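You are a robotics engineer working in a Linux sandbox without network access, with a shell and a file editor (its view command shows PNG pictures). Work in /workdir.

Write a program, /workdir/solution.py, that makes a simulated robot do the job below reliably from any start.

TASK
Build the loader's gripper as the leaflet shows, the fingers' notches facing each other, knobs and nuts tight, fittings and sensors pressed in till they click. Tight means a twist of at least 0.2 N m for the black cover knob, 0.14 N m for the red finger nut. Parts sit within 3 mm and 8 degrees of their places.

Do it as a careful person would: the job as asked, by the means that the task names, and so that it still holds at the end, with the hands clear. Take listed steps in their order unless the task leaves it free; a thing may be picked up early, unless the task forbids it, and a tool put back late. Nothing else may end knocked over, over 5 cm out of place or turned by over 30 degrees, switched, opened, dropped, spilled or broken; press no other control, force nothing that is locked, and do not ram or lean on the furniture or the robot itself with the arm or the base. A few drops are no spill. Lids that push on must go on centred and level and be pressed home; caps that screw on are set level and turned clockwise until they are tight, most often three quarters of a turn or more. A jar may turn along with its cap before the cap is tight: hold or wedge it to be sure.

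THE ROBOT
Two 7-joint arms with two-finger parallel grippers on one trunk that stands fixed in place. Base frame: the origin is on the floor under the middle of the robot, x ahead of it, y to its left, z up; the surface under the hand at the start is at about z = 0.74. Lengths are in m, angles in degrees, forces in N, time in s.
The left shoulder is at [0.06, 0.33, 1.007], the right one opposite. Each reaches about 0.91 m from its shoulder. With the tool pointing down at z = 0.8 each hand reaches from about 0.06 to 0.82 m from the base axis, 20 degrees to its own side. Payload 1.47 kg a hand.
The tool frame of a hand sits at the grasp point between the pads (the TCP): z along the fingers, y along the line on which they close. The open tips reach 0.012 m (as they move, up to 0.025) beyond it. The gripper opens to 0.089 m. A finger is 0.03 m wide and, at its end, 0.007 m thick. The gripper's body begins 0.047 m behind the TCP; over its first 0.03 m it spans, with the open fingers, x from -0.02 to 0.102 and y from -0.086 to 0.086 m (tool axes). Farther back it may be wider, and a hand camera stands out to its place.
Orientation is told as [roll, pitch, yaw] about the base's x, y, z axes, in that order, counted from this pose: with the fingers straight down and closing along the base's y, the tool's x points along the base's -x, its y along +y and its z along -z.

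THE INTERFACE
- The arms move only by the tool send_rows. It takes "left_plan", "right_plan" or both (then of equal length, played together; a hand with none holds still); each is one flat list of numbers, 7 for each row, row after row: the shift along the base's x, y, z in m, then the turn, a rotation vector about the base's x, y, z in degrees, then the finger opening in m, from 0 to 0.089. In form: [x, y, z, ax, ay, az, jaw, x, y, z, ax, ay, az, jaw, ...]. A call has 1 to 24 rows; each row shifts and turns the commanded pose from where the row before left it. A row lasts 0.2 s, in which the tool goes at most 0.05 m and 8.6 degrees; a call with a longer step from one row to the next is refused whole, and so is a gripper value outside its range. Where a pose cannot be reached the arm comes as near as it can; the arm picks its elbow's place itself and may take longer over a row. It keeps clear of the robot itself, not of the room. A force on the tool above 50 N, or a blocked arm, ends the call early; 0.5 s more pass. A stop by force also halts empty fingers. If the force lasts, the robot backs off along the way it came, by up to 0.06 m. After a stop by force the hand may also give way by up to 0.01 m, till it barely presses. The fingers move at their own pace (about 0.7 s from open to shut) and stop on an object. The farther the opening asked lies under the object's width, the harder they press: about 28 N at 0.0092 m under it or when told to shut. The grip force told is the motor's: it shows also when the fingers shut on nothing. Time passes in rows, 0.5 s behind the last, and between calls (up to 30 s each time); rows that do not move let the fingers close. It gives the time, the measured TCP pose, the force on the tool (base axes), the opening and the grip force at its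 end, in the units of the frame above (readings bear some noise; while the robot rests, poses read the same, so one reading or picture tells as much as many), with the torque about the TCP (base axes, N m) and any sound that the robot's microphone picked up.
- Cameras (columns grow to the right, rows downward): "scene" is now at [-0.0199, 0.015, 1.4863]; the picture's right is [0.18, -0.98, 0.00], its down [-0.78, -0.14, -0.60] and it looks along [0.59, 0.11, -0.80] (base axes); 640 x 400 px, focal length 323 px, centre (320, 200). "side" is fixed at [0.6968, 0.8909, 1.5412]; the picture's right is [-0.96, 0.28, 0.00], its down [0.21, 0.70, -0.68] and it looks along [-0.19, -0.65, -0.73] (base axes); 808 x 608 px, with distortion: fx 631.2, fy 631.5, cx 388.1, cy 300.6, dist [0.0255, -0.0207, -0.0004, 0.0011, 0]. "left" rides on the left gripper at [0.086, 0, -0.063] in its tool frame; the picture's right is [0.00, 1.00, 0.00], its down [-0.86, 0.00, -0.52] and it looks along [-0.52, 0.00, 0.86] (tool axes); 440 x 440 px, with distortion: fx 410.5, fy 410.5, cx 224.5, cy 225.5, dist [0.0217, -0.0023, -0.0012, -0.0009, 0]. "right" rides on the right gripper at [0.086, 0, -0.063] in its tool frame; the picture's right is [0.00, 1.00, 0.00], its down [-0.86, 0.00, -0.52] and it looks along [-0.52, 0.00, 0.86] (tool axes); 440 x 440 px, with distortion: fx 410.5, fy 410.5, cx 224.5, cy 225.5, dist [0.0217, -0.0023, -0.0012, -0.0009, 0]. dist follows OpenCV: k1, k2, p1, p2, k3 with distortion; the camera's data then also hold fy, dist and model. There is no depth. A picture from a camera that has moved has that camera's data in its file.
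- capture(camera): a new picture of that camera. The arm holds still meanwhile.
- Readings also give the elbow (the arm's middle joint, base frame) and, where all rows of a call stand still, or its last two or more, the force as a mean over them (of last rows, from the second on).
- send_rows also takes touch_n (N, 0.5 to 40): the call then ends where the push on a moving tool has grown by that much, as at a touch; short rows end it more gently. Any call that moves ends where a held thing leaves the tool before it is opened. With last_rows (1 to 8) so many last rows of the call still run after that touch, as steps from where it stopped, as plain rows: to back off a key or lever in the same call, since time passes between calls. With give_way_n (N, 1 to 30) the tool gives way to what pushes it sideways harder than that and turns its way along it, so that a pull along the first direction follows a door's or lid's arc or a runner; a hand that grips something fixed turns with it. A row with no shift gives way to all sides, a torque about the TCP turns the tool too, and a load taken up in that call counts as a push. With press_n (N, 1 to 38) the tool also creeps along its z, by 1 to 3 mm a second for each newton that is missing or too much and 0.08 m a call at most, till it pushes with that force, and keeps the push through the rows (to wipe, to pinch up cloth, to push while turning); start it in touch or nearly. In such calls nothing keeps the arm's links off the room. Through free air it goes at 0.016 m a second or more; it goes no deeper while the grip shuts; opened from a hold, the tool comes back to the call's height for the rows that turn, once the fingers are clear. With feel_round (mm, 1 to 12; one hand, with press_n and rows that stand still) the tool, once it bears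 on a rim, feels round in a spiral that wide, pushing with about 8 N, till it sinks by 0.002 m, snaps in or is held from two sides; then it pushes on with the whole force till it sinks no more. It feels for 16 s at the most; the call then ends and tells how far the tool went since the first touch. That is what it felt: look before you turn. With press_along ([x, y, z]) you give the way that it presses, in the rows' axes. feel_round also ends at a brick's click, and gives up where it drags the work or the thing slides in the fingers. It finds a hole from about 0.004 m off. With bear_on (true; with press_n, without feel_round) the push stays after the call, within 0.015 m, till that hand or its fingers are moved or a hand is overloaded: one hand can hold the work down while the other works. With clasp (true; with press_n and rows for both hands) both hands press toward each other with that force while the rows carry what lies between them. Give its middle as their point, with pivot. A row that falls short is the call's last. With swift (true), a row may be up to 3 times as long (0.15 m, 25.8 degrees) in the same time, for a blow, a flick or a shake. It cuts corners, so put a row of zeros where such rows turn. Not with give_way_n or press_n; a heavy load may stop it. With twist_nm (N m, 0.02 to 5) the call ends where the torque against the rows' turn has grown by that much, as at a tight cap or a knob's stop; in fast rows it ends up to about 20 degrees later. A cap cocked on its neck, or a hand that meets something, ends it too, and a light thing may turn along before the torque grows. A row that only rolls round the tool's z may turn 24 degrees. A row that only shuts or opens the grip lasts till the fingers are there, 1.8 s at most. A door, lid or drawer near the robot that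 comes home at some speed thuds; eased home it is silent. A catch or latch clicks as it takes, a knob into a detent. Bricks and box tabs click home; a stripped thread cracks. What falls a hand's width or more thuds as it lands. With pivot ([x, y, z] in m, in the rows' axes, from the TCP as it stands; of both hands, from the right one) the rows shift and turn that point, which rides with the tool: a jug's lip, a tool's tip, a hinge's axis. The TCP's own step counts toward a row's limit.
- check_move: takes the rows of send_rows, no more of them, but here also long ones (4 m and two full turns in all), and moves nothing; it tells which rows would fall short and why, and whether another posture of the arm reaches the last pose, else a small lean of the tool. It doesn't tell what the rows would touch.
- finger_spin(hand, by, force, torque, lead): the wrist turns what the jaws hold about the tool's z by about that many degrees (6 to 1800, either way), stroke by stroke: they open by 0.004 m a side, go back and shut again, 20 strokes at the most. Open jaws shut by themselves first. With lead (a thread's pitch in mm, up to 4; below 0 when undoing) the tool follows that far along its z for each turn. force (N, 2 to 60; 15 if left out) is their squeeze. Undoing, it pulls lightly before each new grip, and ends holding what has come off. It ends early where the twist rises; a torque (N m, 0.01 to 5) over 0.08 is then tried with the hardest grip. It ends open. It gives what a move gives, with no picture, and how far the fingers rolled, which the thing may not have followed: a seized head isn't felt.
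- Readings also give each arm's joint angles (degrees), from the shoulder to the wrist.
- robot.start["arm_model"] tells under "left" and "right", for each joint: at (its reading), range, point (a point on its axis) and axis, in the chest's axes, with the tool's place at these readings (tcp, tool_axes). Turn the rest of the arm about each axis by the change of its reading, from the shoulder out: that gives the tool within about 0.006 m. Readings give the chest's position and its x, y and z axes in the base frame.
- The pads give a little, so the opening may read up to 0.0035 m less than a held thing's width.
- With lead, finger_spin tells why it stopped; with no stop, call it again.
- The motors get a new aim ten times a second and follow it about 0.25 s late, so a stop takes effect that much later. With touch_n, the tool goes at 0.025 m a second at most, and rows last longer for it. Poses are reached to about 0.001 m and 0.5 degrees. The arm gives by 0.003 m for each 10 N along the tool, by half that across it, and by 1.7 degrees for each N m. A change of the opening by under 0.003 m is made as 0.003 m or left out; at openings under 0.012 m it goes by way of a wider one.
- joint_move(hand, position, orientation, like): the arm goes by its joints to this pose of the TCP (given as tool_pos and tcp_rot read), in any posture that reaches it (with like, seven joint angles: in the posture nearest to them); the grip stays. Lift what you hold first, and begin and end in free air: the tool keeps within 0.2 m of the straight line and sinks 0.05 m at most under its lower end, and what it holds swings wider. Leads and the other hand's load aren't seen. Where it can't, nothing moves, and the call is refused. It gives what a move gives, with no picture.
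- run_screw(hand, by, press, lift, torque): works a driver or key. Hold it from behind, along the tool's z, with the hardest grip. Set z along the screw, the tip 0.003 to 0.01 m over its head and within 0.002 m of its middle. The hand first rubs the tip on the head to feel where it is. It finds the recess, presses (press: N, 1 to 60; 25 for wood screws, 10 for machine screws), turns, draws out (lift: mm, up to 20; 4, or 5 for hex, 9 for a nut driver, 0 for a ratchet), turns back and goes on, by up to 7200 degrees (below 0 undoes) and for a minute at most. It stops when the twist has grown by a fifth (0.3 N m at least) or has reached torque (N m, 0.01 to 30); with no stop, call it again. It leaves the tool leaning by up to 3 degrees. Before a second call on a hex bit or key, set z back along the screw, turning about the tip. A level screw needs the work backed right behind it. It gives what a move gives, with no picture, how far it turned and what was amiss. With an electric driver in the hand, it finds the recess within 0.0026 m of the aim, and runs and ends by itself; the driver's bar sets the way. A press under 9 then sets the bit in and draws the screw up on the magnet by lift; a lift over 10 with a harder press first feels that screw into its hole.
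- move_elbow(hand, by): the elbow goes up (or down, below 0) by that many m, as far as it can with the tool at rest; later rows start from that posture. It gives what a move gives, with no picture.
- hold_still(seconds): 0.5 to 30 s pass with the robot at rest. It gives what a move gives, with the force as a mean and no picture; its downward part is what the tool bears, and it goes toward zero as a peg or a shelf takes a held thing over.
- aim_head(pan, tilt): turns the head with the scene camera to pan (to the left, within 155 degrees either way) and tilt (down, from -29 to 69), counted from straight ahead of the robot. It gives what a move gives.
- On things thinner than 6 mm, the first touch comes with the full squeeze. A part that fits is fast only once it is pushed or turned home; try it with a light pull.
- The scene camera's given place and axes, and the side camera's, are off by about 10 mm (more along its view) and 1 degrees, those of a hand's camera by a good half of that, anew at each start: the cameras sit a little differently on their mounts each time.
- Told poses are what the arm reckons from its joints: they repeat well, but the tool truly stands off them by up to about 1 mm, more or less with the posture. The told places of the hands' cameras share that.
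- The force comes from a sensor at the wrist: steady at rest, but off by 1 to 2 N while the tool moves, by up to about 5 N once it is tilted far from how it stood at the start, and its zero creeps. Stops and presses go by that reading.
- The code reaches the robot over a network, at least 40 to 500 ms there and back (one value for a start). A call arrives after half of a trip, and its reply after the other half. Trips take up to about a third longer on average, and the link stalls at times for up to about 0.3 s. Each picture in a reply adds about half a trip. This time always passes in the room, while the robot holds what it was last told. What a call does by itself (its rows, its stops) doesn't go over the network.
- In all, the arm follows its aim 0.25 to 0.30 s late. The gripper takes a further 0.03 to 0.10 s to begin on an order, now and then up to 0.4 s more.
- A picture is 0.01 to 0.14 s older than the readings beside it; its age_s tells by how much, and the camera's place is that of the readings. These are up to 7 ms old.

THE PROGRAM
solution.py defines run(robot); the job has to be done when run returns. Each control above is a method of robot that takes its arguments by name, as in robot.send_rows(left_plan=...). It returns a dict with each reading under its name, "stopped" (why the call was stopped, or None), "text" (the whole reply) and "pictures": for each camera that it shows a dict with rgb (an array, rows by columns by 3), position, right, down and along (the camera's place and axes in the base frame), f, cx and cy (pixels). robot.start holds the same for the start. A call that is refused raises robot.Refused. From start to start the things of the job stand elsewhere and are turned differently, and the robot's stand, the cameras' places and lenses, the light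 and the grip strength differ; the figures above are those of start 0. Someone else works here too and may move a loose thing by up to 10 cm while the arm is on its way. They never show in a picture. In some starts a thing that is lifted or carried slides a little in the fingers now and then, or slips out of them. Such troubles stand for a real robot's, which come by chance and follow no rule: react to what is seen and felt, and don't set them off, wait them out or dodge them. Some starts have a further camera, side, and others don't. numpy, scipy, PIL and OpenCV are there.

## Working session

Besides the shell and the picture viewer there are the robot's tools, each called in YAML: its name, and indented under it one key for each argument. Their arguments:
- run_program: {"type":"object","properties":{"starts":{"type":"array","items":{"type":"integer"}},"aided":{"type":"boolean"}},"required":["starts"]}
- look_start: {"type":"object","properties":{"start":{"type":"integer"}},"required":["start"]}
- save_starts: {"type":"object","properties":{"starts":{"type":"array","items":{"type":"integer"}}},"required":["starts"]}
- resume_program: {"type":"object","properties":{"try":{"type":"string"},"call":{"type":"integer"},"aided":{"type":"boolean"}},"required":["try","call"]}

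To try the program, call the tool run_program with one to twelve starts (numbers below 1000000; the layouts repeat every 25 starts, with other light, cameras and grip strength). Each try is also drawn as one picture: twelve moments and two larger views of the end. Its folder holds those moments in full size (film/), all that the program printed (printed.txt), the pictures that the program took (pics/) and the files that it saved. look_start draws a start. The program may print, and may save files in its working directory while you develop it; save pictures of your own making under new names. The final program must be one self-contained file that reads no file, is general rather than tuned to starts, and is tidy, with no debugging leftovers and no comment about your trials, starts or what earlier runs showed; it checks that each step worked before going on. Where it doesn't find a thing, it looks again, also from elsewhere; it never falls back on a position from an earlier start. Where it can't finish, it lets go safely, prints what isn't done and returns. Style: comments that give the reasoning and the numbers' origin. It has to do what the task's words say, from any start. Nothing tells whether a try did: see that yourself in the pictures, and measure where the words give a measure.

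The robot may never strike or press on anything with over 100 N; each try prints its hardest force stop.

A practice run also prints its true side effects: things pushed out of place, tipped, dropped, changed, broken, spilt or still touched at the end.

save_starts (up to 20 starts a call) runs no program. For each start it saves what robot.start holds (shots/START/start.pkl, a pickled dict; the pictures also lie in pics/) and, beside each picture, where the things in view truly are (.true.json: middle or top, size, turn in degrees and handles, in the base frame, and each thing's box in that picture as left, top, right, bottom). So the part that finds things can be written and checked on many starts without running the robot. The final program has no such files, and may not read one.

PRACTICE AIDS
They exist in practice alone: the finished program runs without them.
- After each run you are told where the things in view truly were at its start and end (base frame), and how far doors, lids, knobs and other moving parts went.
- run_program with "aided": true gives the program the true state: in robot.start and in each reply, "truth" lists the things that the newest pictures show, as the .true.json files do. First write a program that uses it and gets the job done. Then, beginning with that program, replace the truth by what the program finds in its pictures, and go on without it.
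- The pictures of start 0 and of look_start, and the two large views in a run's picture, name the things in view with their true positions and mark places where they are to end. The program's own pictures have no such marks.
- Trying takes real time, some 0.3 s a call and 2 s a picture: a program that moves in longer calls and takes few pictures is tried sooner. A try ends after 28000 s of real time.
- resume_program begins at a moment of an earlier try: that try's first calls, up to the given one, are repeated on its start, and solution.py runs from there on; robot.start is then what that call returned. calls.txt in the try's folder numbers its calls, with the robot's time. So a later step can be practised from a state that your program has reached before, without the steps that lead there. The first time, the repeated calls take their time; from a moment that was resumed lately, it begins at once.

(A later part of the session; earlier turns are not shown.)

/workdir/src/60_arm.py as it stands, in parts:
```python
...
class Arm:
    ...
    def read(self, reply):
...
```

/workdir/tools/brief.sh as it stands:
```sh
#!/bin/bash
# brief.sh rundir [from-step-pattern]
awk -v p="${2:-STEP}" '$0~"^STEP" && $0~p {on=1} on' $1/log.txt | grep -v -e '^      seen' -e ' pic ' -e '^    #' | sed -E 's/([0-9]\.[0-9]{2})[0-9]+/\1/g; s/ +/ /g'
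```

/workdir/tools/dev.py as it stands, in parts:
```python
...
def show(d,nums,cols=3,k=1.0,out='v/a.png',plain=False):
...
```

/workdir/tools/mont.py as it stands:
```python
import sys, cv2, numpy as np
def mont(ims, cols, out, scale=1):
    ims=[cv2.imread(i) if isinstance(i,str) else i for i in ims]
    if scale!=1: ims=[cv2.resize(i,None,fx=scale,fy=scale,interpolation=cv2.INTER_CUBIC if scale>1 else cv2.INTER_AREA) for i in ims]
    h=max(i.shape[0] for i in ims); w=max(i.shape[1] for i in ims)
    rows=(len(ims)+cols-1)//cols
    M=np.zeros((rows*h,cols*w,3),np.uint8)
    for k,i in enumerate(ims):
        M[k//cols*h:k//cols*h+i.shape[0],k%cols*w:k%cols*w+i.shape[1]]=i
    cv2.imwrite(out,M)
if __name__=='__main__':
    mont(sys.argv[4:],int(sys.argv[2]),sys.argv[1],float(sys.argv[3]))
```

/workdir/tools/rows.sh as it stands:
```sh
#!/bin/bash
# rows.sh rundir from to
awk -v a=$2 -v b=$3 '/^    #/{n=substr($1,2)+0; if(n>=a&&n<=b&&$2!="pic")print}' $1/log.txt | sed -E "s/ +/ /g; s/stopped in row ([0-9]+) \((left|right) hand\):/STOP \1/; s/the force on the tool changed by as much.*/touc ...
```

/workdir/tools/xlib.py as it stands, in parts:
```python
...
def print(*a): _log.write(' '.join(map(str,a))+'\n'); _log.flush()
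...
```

View /workdir/start0/pics/000_scene.png

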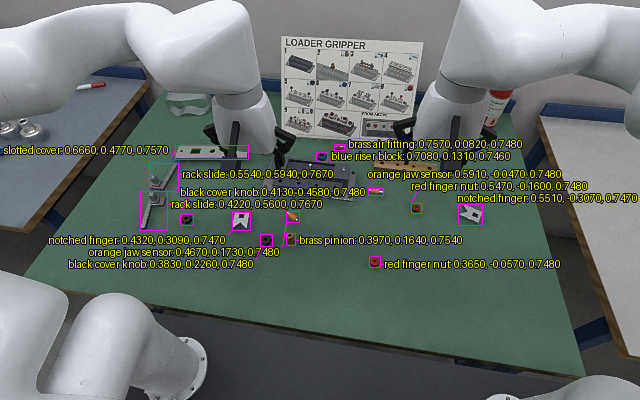

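```bash
cd /workdir && ls -la v | head -70; ls runs; du -sh runs; df -h . | tail -1
```

```text
total 7464
drwxr-xr-x  2 agent agent    4096 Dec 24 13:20 .
drwxr-xr-x 10 agent agent    4096 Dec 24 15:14 ..
-rw-r--r--  1 agent agent 1896369 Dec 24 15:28 a.png
-rw-r--r--  1 agent agent 1699245 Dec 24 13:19 b.png
-rw-r--r--  1 agent agent 2110867 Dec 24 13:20 s24.png
-rw-r--r--  1 agent agent 1921063 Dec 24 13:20 s4.png
003_start0
004_start0
005_start0
006_start0
007_start0
008_start24
008_start3
008_start4
009_start0
009_start4
010_start0
010_start1
010_start2
010_start21
010_start24
010_start5
010_start6
010_start7
011_start1
011_start4
012_start1
013_start1
014_start1
015_start1
016_start10
016_start2
016_start3
016_start5
016_start6
016_start7
016_start8
016_start9
017_start10
524M	runs
/dev/vda        252G  2.1G   80G   3% /
```

```bash
cd /workdir && cat > /tmp/a.py <<'E'
import cv2,glob,numpy as np
res=[]
for p in glob.glob('runs/00[3-9]*/pics/*.png'):
    if 'scene' in p or 'side' in p: continue
    im=cv2.imread(p); g=cv2.cvtColor(im,cv2.COLOR_BGR2GRAY)
    res.append(((g>170).mean()*min(1,cv2.Laplacian(g,cv2.CV_32F).std()/15),p))
res.sort(reverse=True); print(*res[:10],sep='\n')
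ims=[cv2.imread(p) for _,p in res[:8]]
cv2.imwrite('v/a.png',np.vstack([np.hstack(ims[:4]),np.hstack(ims[4:])]))
E
python3 /tmp/a.py
```

```text
(np.float64(0.4691890495867769), 'runs/004_start0/pics/008_left.png')
(np.float64(0.41802169421487606), 'runs/004_start0/pics/010_left.png')
(np.float64(0.3644886363636364), 'runs/004_start0/pics/003_left.png')
(np.float64(0.33667871900826446), 'runs/004_start0/pics/015_left.png')
(np.float64(0.33480371900826444), 'runs/004_start0/pics/006_left.png')
(np.float64(0.3229287190082645), 'runs/004_start0/pics/020_left.png')
(np.float64(0.303099173553719), 'runs/004_start0/pics/013_left.png')
(np.float64(0.29511880165289256), 'runs/003_start0/pics/004_left.png')
(np.float64(0.24350723140495867), 'runs/004_start0/pics/027_left.png')
(np.float64(0.23850723140495866), 'runs/004_start0/pics/029_left.png')
```

View /workdir/v/a.png

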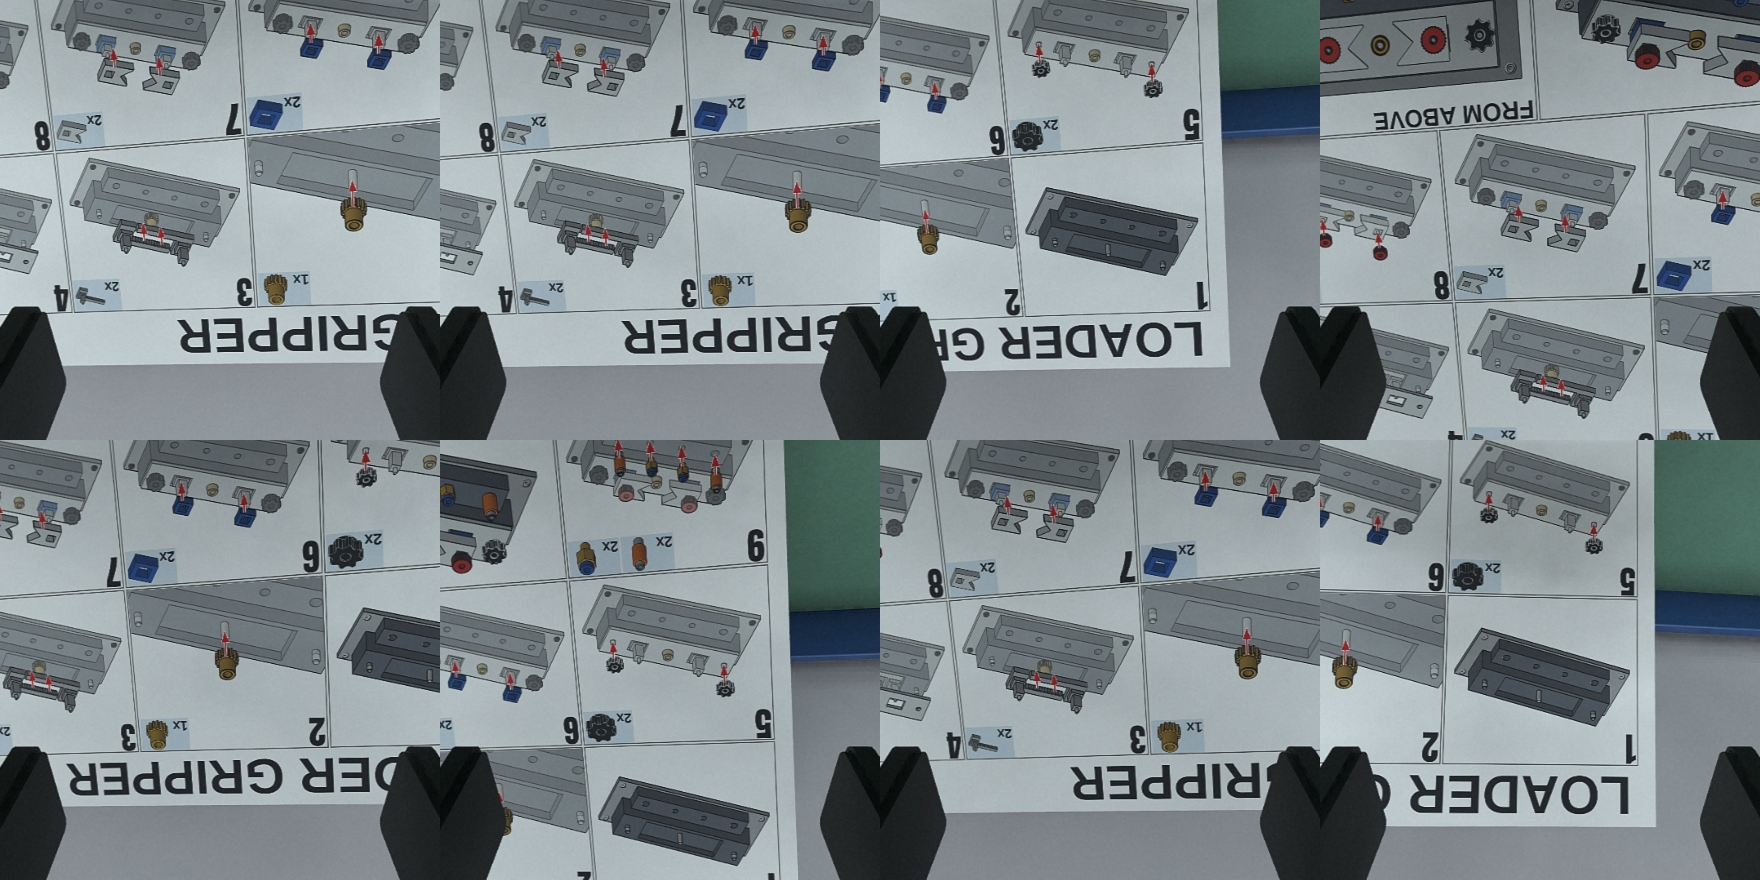

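```bash
cd /workdir && cat > /tmp/a.py <<'E'
import cv2,glob,numpy as np
ps=sorted(p for p in glob.glob('runs/004_start0/pics/*_left.png'))
print(len(ps))
ims=[]
for p in ps[:24]:
    im=cv2.resize(cv2.imread(p),(260,260),interpolation=cv2.INTER_AREA); cv2.putText(im,p[-12:-9],(4,16),0,.6,(0,255,255),2); ims.append(im)
while len(ims)%6: ims.append(ims[0]*0)
cv2.imwrite('v/a.png',np.vstack([np.hstack(ims[i:i+6]) for i in range(0,len(ims),6)]))
E
python3 /tmp/a.py
```

```text
22
```

View /workdir/v/a.png

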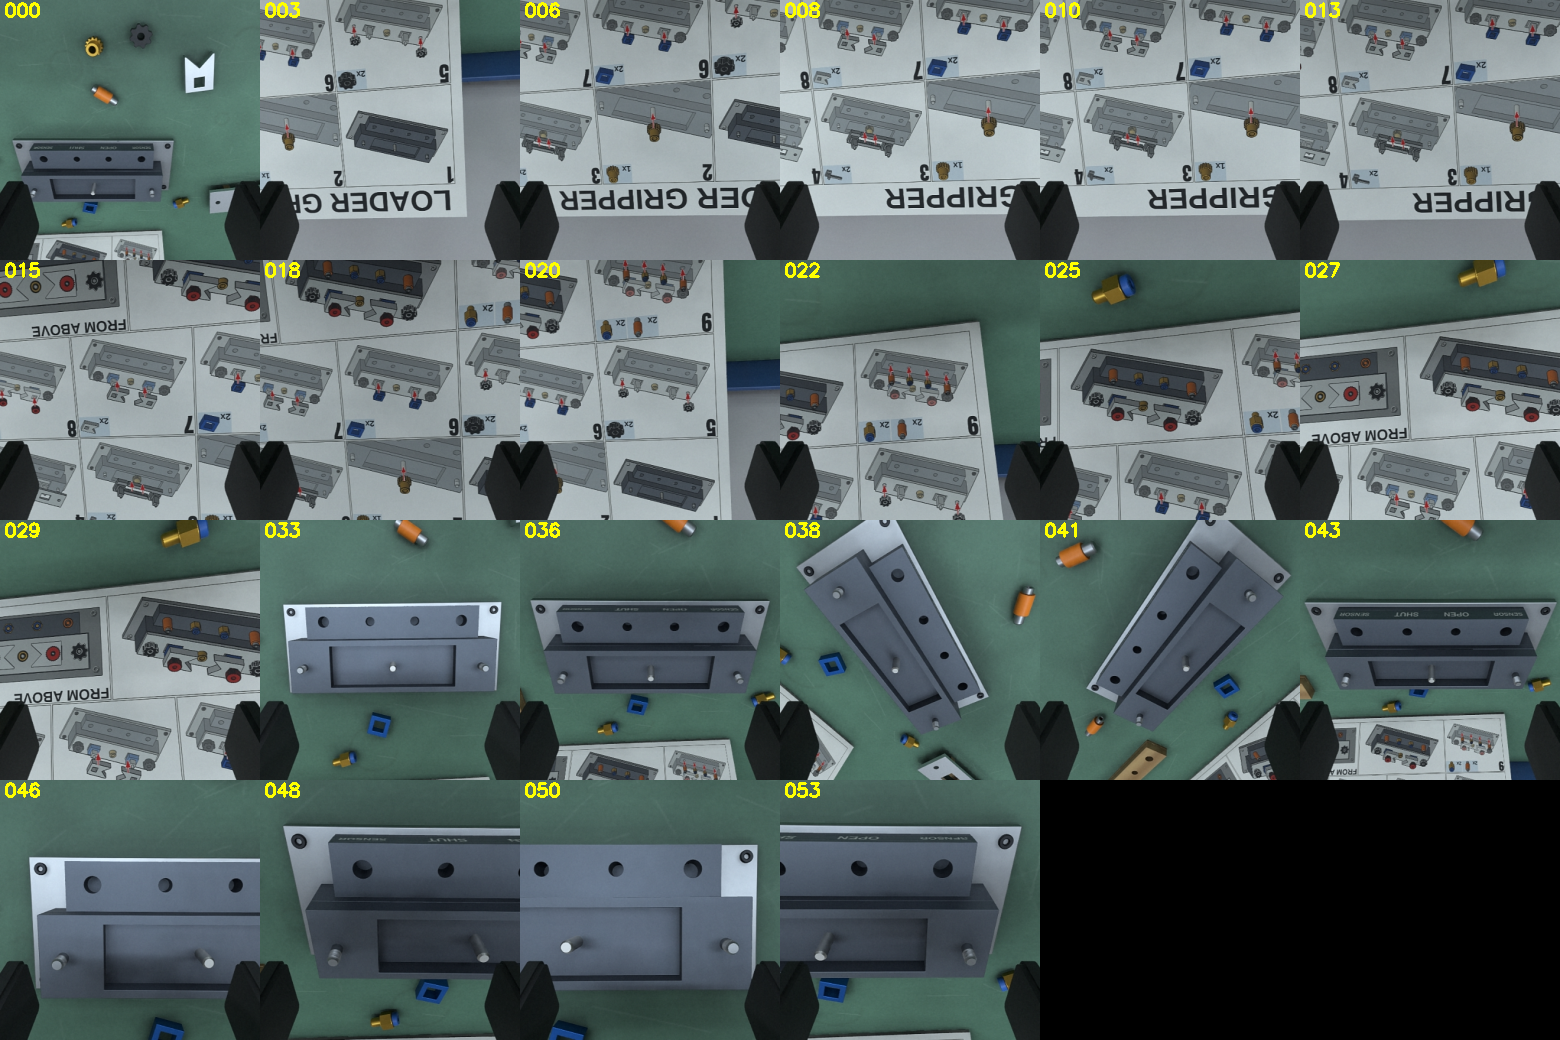

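```bash
cd /workdir && cat > /tmp/a.py <<'E'
import cv2,glob,numpy as np
out=[]
for n,(x0,y0) in (('015',(0,0)),('027',(0,140)),('029',(0,140))):
    im=cv2.imread(f'runs/004_start0/pics/{n}_left.png')[y0:y0+140,x0:x0+220]
    out.append(cv2.resize(im,None,fx=5,fy=5,interpolation=cv2.INTER_CUBIC)[:560])
cv2.imwrite('v/a.png',np.vstack(out[:2]))
E
python3 /tmp/a.py
```

```text
(no output)
```

View /workdir/v/a.png

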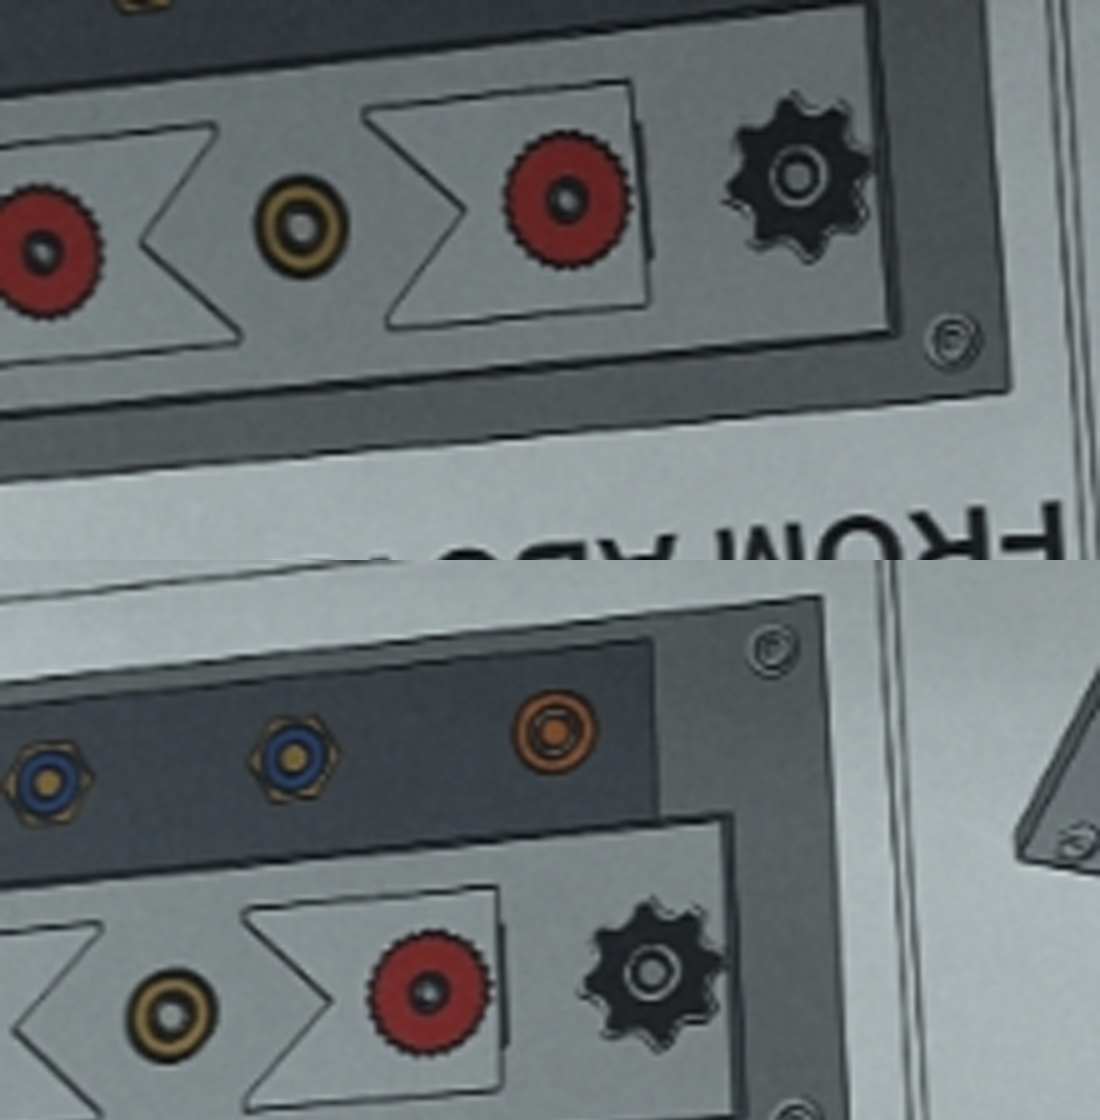

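```bash
cd /workdir && for s in 6 8 9; do echo == $s; tools/brief.sh runs/016_start$s 'STEP 12' | grep -v -e height -e error | cut -c1-150; done
```

```text
== 6
STEP 12 left fitting at #463 call 462 real 951
 plan right False 18.2 40 [0.42 0.00 0.74] 0.04
 pregrasp fitting 0.75 [-0.52 0.67 0. ] 0.17
 load 0.23
TROUBLE left fitting it does not show how the fitting lies in the fingers
== 8
STEP 12 left fitting at #492 call 491 real 955
 plan left True 7.68 60 [ 0.56 -0.07 0.75 ] 0.03
 pregrasp fitting 0.80 [-0.39 -0.01 0. ] -0.28
 load fitting 0.77 3.58e-13 [0. 0. 0.] [-0. -0. 0.] 
 load fitting 0.78 0.35 [-0.17 -0.09 0.27] [ 0.01 -0.71 0.00] 
 load fitting 0.80 1.28 [-0.89 0.01 1.79 ] [ 0.02 -3.48 -0.00] 
 left [ 0.60 -0.25 10.35]
 felt [-0.79 1.54 3.75]
TROUBLE left fitting the left arm fell short
 plan right True 11.58 60 [ 0.56 -0.07 0.75 ] 0.03
 pregrasp fitting 0.73 [ 0.28 -0.47 0. ] -0.10
TROUBLE left fitting the fingers missed the fitting
 plan right True 11.54 60 [ 0.56 -0.07 0.75 ] 0.03
 pregrasp fitting 0.72 [ 0.22 -1.32 0. ] 0.14
TROUBLE left fitting the fingers missed the fitting
 plan right True 11.33 60 [ 0.56 -0.07 0.75 ] 0.03
 pregrasp fitting 0.74 [-0.05 -1.09 0. ] 0.06
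TROUBLE left fitting the fingers missed the fitting
== 9
STEP 12 left fitting at #463 call 462 real 981
 plan right False 14.82 20 [0.46 0.00 0.74] 0.04
 pregrasp fitting 0.75 [1.07 2.16 0. ] -0.52
TROUBLE left fitting the fingers missed the fitting
 plan right False 18.19 50 [ 0.45 -0.01 0.74] 0.03
 pregrasp fitting 0.81 [-0.02 -0.70 0. ] 0.38
 load fitting 0.74 5.34e-13 [0. 0. 0.] [ 0. -0. -0.] 
 plan left True 7.98 60 [0.56 0.07 0.75 ] 0.03
 pregrasp fitting 0.70 [-0.82 1.30 0. ] -0.13
 load fitting 0.68 4.10e-13 [ 0. 0. -0.] [-0. 0. -0.] 
 load fitting 0.71 0.47 [-0.03 0.02 0.38] [-0.02 -1.09 -0.00] 
 load fitting 0.74 0.36 [ 0.01 -0.00 0.26 ] [-0.00 -0.83 -0.00] 
 left [0.76 0.63 1.74]
 pressed True -1.25 [-10.9 3.1 25. ]
 sits left fitting (np.float64(0.79), 210) [-0.05 0.16 0.18] [ 0.13 -0.19 0.07]
STEP 13 right fitting at #520 call 519 real 1088
 plan left True 8.77 60 [0.56 0.02 0.75 ] 0.03
 pregrasp fitting 0.72 [-0.40 0.66 0. ] 0.22
 load fitting 0.71 4.18e-13 [-0. -0. -0.] [ 0. -0. -0.] 
 load fitting 0.72 0.40 [-0.19 0.04 0.42] [-0.00 -0.87 0.00] 
 load fitting 0.76 0.55 [ 0.87 -0.01 -0.57] [-0.01 -1.77 0.01] 
 left [0.07 0.27 2.06]
 pressed True -1.02 [-9.6 6.7 22.9]
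 sits right fitting (np.float64(0.81), 206) [-0.71 0.76 0.00] [ 0.35 -0.08 0.16]
STEP 14 left sensor at #550 call 549 real 1131
 plan left True 8.97 50 [0.56 0.12 0.75 ] 0.02
 pregrasp sensor 0.73 [-0.19 0.57 0. ] 0.12
 load sensor 0.57 3.10e-13 [-0. 0. 0.] [-0. -0. 0.] 
 load sensor 0.78 0.87 [-0.59 0.22 0.73] [ 0.07 -0.16 -0.06] 
 load sensor 0.81 0.75 [-0.75 0.14 0.89 ] [ 0.06 -0.82 -0.06] 
 left [0.34 0.47 3.23]
 pressed True -0.49 [-4.7 2.9 17.8]
 sits left sensor (np.float64(0.72), 170) [-0.43 0.73 -1.69] [-0.17 -0.16 0.05]
STEP 15 right sensor at #580 call 579 real 1170
 plan right False 19.94 50 [ 0.46 -0.01 0.74] 0.04
 pregrasp sensor 0.79 [ 0.62 -0.37 0. ] -0.02
 load 0.34
TROUBLE right sensor it does not show how the sensor lies in the fingers
```

```bash
cd /workdir && tools/rows.sh runs/016_start6 463 480; tools/rows.sh runs/016_start9 463 472;  tools/rows.sh runs/016_start9 580 600; tools/rows.sh runs/016_start8 510 535; grep -e ' pic' runs/016_start6/log.txt | tail -3;  grep -e ' pic' runs/016_start9/log.txt | tail -3
```

```text
 #464 t=890.0 r 19 [786.1 -97.9 862. ] [0.2, 31.0, 165.6] e [-0.5 0.2 0.5] F [0.1 0. 0.8] Mz 0 w 0.0883 j7=23 
 #465 t=891.9 r joints [28. 50. -11. 71. -18. 36. 51.] [787. -97.8 861.9] [-0.1, 31.0, 164.9] e [0.4 0.3 0.4] F [0.3 -0.1 0.5] Mz 0.02 w 0.0883 j7=50 
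 #467 t=895.4 r 2 [815.3 -102.1 827.8] [-0.2, 39.9, 155.4] e [-0.3 0. -0.1] F [0.3 -0.3 0.6] Mz 0.03 w 0.0403 j7=67 
 #468 t=896.5 r 2 [816.1 -102.4 800.9] [-0.2, 39.9, 155.3] e [0.5 -0.3 0. ] F [0.2 -0.2 0.7] Mz 0.01 w 0.0403 j7=69 
 #470 t=897.7 r 2 [815. -101.4 783. ] [-0.2, 39.9, 155.4] e [-0.1 0.1 0.1] F [0.5 -0.1 0.9] Mz -0.01 w 0.0403 j7=70 
 #471 t=899.8 r 7 {'touch_n': 5} [815.6 -101.9 771.7] [-0.2, 39.9, 155.3] e [0.5 -0.3 0.8] F [0.3 0. 0.9] Mz -0.01 w 0.0403 j7=70 
 #472 t=901.0 r 1 [816. -101.5 773.7] [-0.3, 40.1, 155.3] e [0.9 0.1 2.8] F [0.6 -0.4 3.7] Mz -0.03 w 0.0163 j7=70 
 #464 t=944.5 l 16 [379.7 499.7 1060.8] [-0.1, 31.1, -179.9] e [0.2 -0.3 -0.9] F [-0.6 1.3 -0.1] Mz -0.11 w 0.0883 j7=-28 
 #465 t=949.2 r 14 [792.1 -251.1 861.7] [0.1, 31.0, -179.6] e [0.6 -0.7 0.2] F [1.2 -0.1 0.4] Mz 0 w 0.0888 j7=-2 
 #467 t=957.5 r 22 [834.7 -253.1 829.7] [-0.1, -19.8, 31.1] e [-0.5 -0.4 0.4] F [0.6 -0.3 -0.1] Mz 0.04 w 0.0461 j7=135 
 #468 t=958.8 r 2 [835.6 -253.6 801. ] [-0.2, -19.8, 31.1] e [0.4 -0.9 0.4] F [0.8 -0.7 0.3] Mz 0.06 w 0.0461 j7=134 
 #470 t=960.4 r 2 [836.2 -250.5 783. ] [-0.2, -19.9, 30.6] e [-0.1 -0.7 0.4] F [0.9 0.2 0.5] Mz 0.03 w 0.0461 j7=135 
 #471 t=962.6 r 7 {'touch_n': 5} [836.6 -249.7 771.2] [-0.2, -19.9, 30.6] e [0.3 0.4 0.6] F [1. -0.2 0.2] Mz 0.05 w 0.0461 j7=135 
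 #472 t=964.0 r 1 [836.6 -250. 771.1] [-0.2, -19.9, 30.6] e [0.3 0.1 0.5] F [1.1 -0.4 0.2] Mz 0.06 w 0.022 j7=135 
 #581 t=1167.2 l 1 [567.7 129. 858.1] [0.4, -0.1, 165.1] e [-0.6 -0. 0. ] F [0. 0.4 0.1] Mz -0.01 w 0 j7=4 
 #582 t=1171.4 l 12 [380. 500.2 1061.2] [0.1, 31.0, 180.0] e [0.5 0.2 -0.5] F [-0.5 1.4 -0.1] Mz -0.12 w 0.0888 j7=-31 
 #583 t=1176.0 r 14 [845.2 -342.2 866.9] [0.0, 30.8, -150.2] e [0. -1.1 0.8] F [1.3 -0.3 0. ] Mz 0.09 w 0.0888 j7=-52 
 #585 t=1180.0 r 4 [875.6 -322.7 799.6] [-0.1, 50.0, -131.0] e [-0.1 -0.8 0. ] F [0.3 -0.8 -0.6] Mz 0.11 w 0.0448 j7=-86 
 #587 t=1181.6 r 2 [875.6 -321.6 782.5] [0.0, 50.1, -130.8] e [-0.1 -0.1 0.9] F [1. -0.3 0.3] Mz 0.16 w 0.0448 j7=-86 
 #588 t=1183.8 r 7 {'touch_n': 5} [876.7 -322.3 769.7] [0.0, 50.1, -130.9] e [0.4 -0.2 0.1] F [0.9 -0.4 0.2] Mz 0.15 w 0.0448 j7=-86 
 #589 t=1186.0 r 1 [876.9 -322.5 770.2] [0.0, 50.1, -130.9] e [0.6 -0.4 0.6] F [0.2 -1.2 2.3] Mz 0.15 w 0.0168 j7=-86 
 #510 t=884.3 l 22 {'touch_n': 4} [550.6 -75. 803.6] [0.0, -30.0, 0.4] e [-0.1 -0.4 13. ] F [-0.6 -0.3 0. ] Mz 0.02 w 0.0186 j7=-95 STOP 9 touch
 #511 t=901.9 l 3 {'press_n': 9, 'feel_round': 3, 'press_along': [0, 0, -1]} [549.2 -73.2 797. ] [-0.3, -28.8, -1.7] e [-1.4 1.8 -6.6] F [-5.3 -6.4 7.1] Mz 0.05 w 0.0186 j7=-98 the left tool
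 #512 t=903.3 l 1 [549.2 -73.3 797.1] [-0.3, -28.7, -1.7] e [0. -0.1 0.1] F [-0.5 -0.6 0.3] Mz 0.03 w 0.0255 j7=-98 
 #513 t=904.7 l 4 [554. -64.2 835.4] [0.2, -28.8, -0.2] e [4.8 9. -6.6] F [-0.6 -0.4 0.4] Mz 0.03 w 0.0255 j7=-101 
 #514 t=908.6 l 15 [574.5 -65.1 858.7] [1.6, -0.2, 106.7] e [5. 8.7 -5.8] F [-0.6 -0.6 0.3] Mz -0.02 w 0 j7=-36 
 #515 t=909.6 l 1 [574.4 -65.3 862.6] [1.6, -0.2, 106.6] e [-0.1 -0.2 -0.4] F [-0.4 -0.2 0.2] Mz -0.01 w 0 j7=-36 
 #516 t=914.6 l 18 [379.8 499.8 1061.1] [-0.2, 31.2, 180.0] e [0.3 -0.2 -0.6] F [-0.5 -0.3 0.2] Mz 0 w 0.0889 j7=-34 
 #517 t=918.7 r 12 [765.1 -373.1 862.2] [-0.1, 30.9, -149.9] e [-0.9 -0.2 0.7] F [-0.2 -0.2 -0.5] Mz -0.04 w 0.0889 j7=-67 
 #519 t=921.7 r 5 [783.6 -364. 803.5] [0.1, 59.8, -141.6] e [-0.5 0.8 -0.2] F [-0.2 -0.2 -0.2] Mz -0.06 w 0.0308 j7=-127 
 #521 t=922.8 r 2 [783.8 -365.1 785.9] [0.0, 59.8, -141.7] e [-1.2 1.2 0.2] F [0. -0.3 -0.2] Mz -0.04 w 0.0308 j7=-129 
 #522 t=924.8 r 7 {'touch_n': 5} [785.1 -365.3 773.7] [0.1, 59.8, -141.6] e [-0.4 1.1 0. ] F [0. -0.1 -0.4] Mz -0.04 w 0.0304 j7=-130 
 #523 t=926.3 r 1 [786.3 -365.3 778.3] [0.9, 60.3, -140.9] e [0.8 1.1 4.6] F [-0.8 -0.3 4.1] Mz -0.05 w 0.0118 j7=-130 
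 #524 t=928.4 r 1 [786.7 -364.9 781.2] [0.9, 60.3, -140.9] e [1.2 1.5 7.5] F [0. -0.2 -0.5] Mz -0.06 w 0.0308 j7=-130 
 #525 t=929.7 r 2 [784.9 -365.3 793.8] [0.2, 60.0, -141.5] e [-0.6 1.1 -0.2] F [-0.2 0.1 -0.2] Mz -0.08 w 0.0308 j7=-128 
 #526 t=931.3 r 5 [764.2 -372.9 861.9] [0.0, 30.9, -149.6] e [-0.8 0.2 0.4] F [0. -0.8 -0.9] Mz 0 w 0.0889 j7=-67 
 #528 t=933.5 r 5 [786.2 -363.8 804.8] [0.4, 59.8, -140.6] e [-0.4 1.5 1.1] F [0.2 0. 0. ] Mz -0.04 w 0.0304 j7=-125 
 #530 t=934.7 r 2 [787.1 -366.6 786.8] [0.3, 59.7, -140.6] e [-0.2 1.5 1.1] F [-0.2 -0.2 -0.3] Mz -0.06 w 0.0304 j7=-127 
 #531 t=936.7 r 7 {'touch_n': 5} [786.9 -366.9 773.8] [0.4, 59.7, -140.6] e [-0.3 1.3 0.1] F [0. -0.2 -0.3] Mz -0.04 w 0.0304 j7=-128 
 #532 t=938.2 r 1 [788.3 -366.6 778.1] [0.6, 60.2, -140.3] e [1.1 1.6 4.4] F [-0.5 -0.5 4.2] Mz -0.05 w 0.0118 j7=-128 
 #533 t=939.8 r 1 [788.6 -366.4 778.2] [0.7, 60.3, -140.2] e [1.4 1.8 4.5] F [0. -0.2 -0.3] Mz -0.04 w 0.0304 j7=-129 
 #534 t=941.2 r 2 [786.9 -366.8 794.1] [0.1, 60.0, -140.8] e [-0.3 1.4 0.1] F [0.1 -0.2 -0.6] Mz -0.03 w 0.0304 j7=-126 
 #535 t=942.8 r 5 [766.2 -373.5 862. ] [-0.1, 31.1, -149.6] e [-1.2 0.8 0.5] F [-0.3 -0.4 -0.7] Mz -0.02 w 0.0885 j7=-66 
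    #466 pic right
    #469 pic right
    #473 pic right
    #584 pic right
    #586 pic right
    #590 pic right
```

```bash
cd /workdir && cat > /tmp/a.py <<'E'
exec(open('tools/dev.py').read())
ims=[]
for d,nums in (('runs/016_start6',(466,469,473)),('runs/016_start9',(584,586,590)),('runs/016_start9',(466,469)),('runs/016_start8',(518,520,527,529))):
    show(d,nums,len(nums),1.0,'/tmp/t.png'); im=cv2.imread('/tmp/t.png'); ims+=np.split(im,len(nums),1)
cv2.imwrite('v/a.png',np.vstack([np.hstack(ims[i:i+4]) for i in range(0,12,4)]))
E
python3 /tmp/a.py
```

```text
(no output)
```

View /workdir/v/a.png

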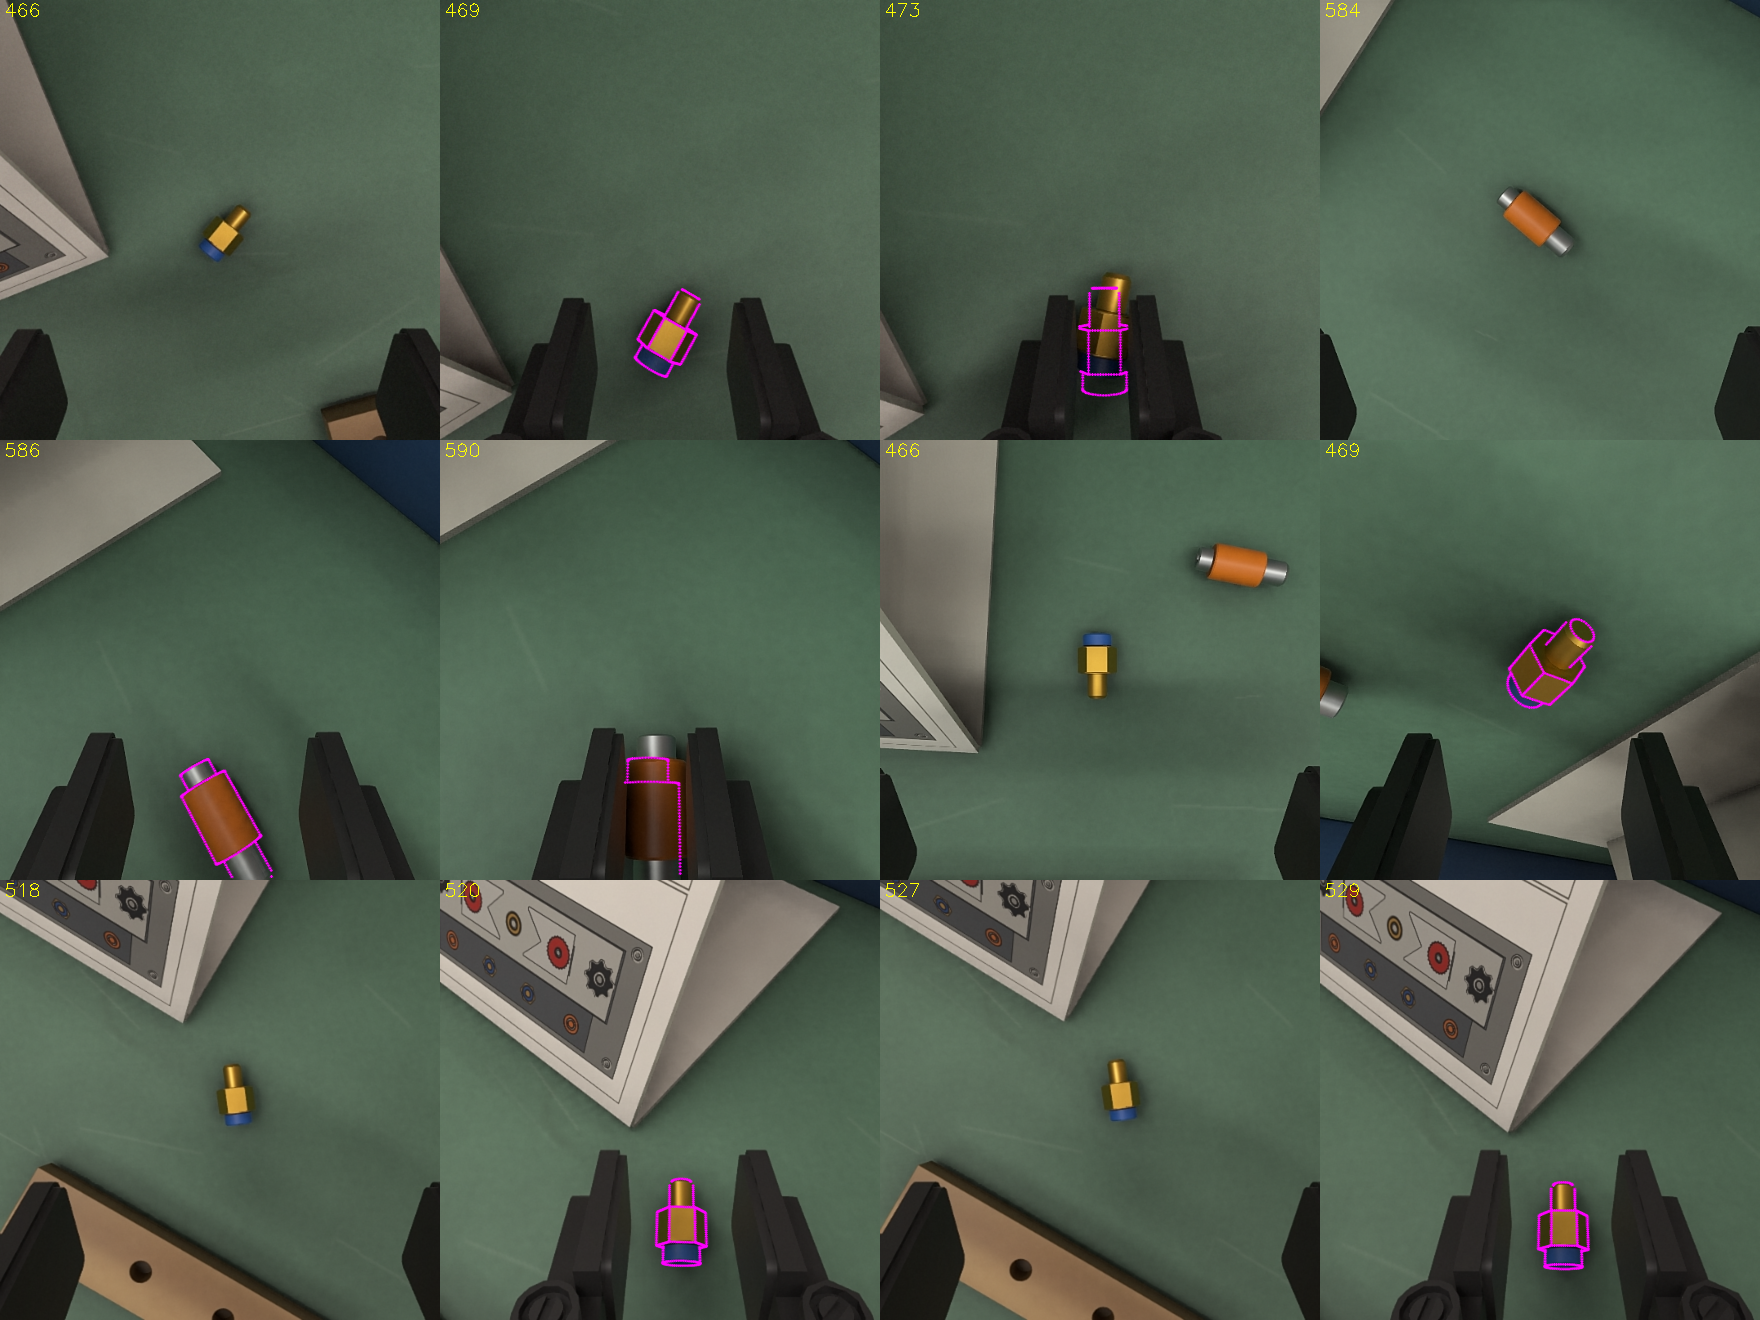

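```bash
cd /workdir && grep -v -e '^      seen' -e '^    #.* t=' runs/016_start7/log.txt | awk '/^STEP/{on=1} on' | sed -E 's/([0-9]\.[0-9]{2})[0-9]+/\1/g; s/ +/ /g' | grep -v error | cut -c1-130 | tr '\n' '|' | sed 's/| #/\n#/g; s/pic //g'; grep -l SLID runs/01[4-7]*/log.txt
```

```text
STEP 0 pinion at #41 call 40 real 160
#44 left| plan left True 0.51 0 [ 0.61 -0.05 0.77] 0.02
#46 left| pregrasp pinion 0.78 [ 0.51 -0.81 0. ] 0
#50 left| load pinion 0.72 6.62e-13 [-0. 0. -0.] [-0. -0. 0.] 
#53 left| load pinion 0.72 3.19 [ 2.25 0.33 -2.23] [ 0.01 5.15 -0.00] SLID
#56 left| load pinion 0.72 1.18 [ 2.86 -0.20 -2.31] [-0.00 1.85 0. ] | left [ 0.27 -0.02 24.80]| felt [ 2.27 -1.82 2.20]
#61 left| sits pinion (np.float64(0.80), 143) [-0.60 0.07 -0.54] [0.51 1.17 0.00]|STEP 1 left rack at #61 call 60 real 196
#63 left| plan left True 0.05 1.47e-06 [0.61 0.00 0.77] 0.02
#65 left| pregrasp rack 0.72 [ 0.01 -0.04 0. ] 0.00
#69 left| load rack 0.69 6.9e-13 [ 0. -0. 0.] [ 0. 0. -0.] 
#72 left| load rack 0.74 1.03 [-0.46 0.04 0.79 ] [ 0.00 -0.67 -0.00 ] 
#75 left| load rack 0.77 0.86 [-0.09 -0.10 0.32 ] [ 0.07 -0.57 -0.04] | left [ 0.61 -0.04 -0.04]
#79 left| sits left rack (np.float64(0.86), 325) [ 0.44 -0.25 -0.09] [ 0.29 -0.56 -0.31]|STEP 2 right rack at #79 call 78 real 219
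#81 left| plan left True 0.40 0 [ 0.62 -0.10 0.77] 0.02
#83 left| pregrasp rack 0.80 [-0.25 0.26 0. ] 0.11
#87 left| load rack 0.62 7.88e-13 [-0. -0. 0.] [ 0. 0. -0.] 
#91 left| load rack 0.67 2.09 [ 0.75 -0.20 -1.39] [ 0.03 -0.47 -0.06] 
#94 left| load rack 0.73 6.90 [-0.01 0.18 0.34] [ 0.07 11.39 -0.08] SLID
#96 left| load rack 0.67 5.85 [ 0.75 -0.27 -1.38] [ 0.00 -11.51 -0.00] SLID
#99 left| load rack 0.74 5.61 [-0.45 0.24 1.46] [ 0.04 10.85 -0.04] SLID
#101 left| load rack 0.67 5.54 [ 0.74 -0.25 -1.35] [ -0.00 -10.91 0.01] SLID
#104 left| load rack 0.74 4.84 [-0.69 0.31 1.69] [ 0.00 9.99 -0.03] SLID|TROUBLE right rack the rack does not go in|runs/015_start1/log.txt
runs/016_start7/log.txt
```

```bash
cd /workdir && cat > /tmp/a.py <<'E'
exec(open('tools/dev.py').read())
show('runs/016_start7',(50,53,56,87,91,94,96,99),4,1.0,'/tmp/t.png',plain=True)
a=cv2.imread('/tmp/t.png')
show('runs/016_start7',(87,91,94,96),4,1.0,'/tmp/t.png')
cv2.imwrite('v/a.png',np.vstack([a,cv2.imread('/tmp/t.png')]))
E
python3 /tmp/a.py
```

```text
(no output)
```

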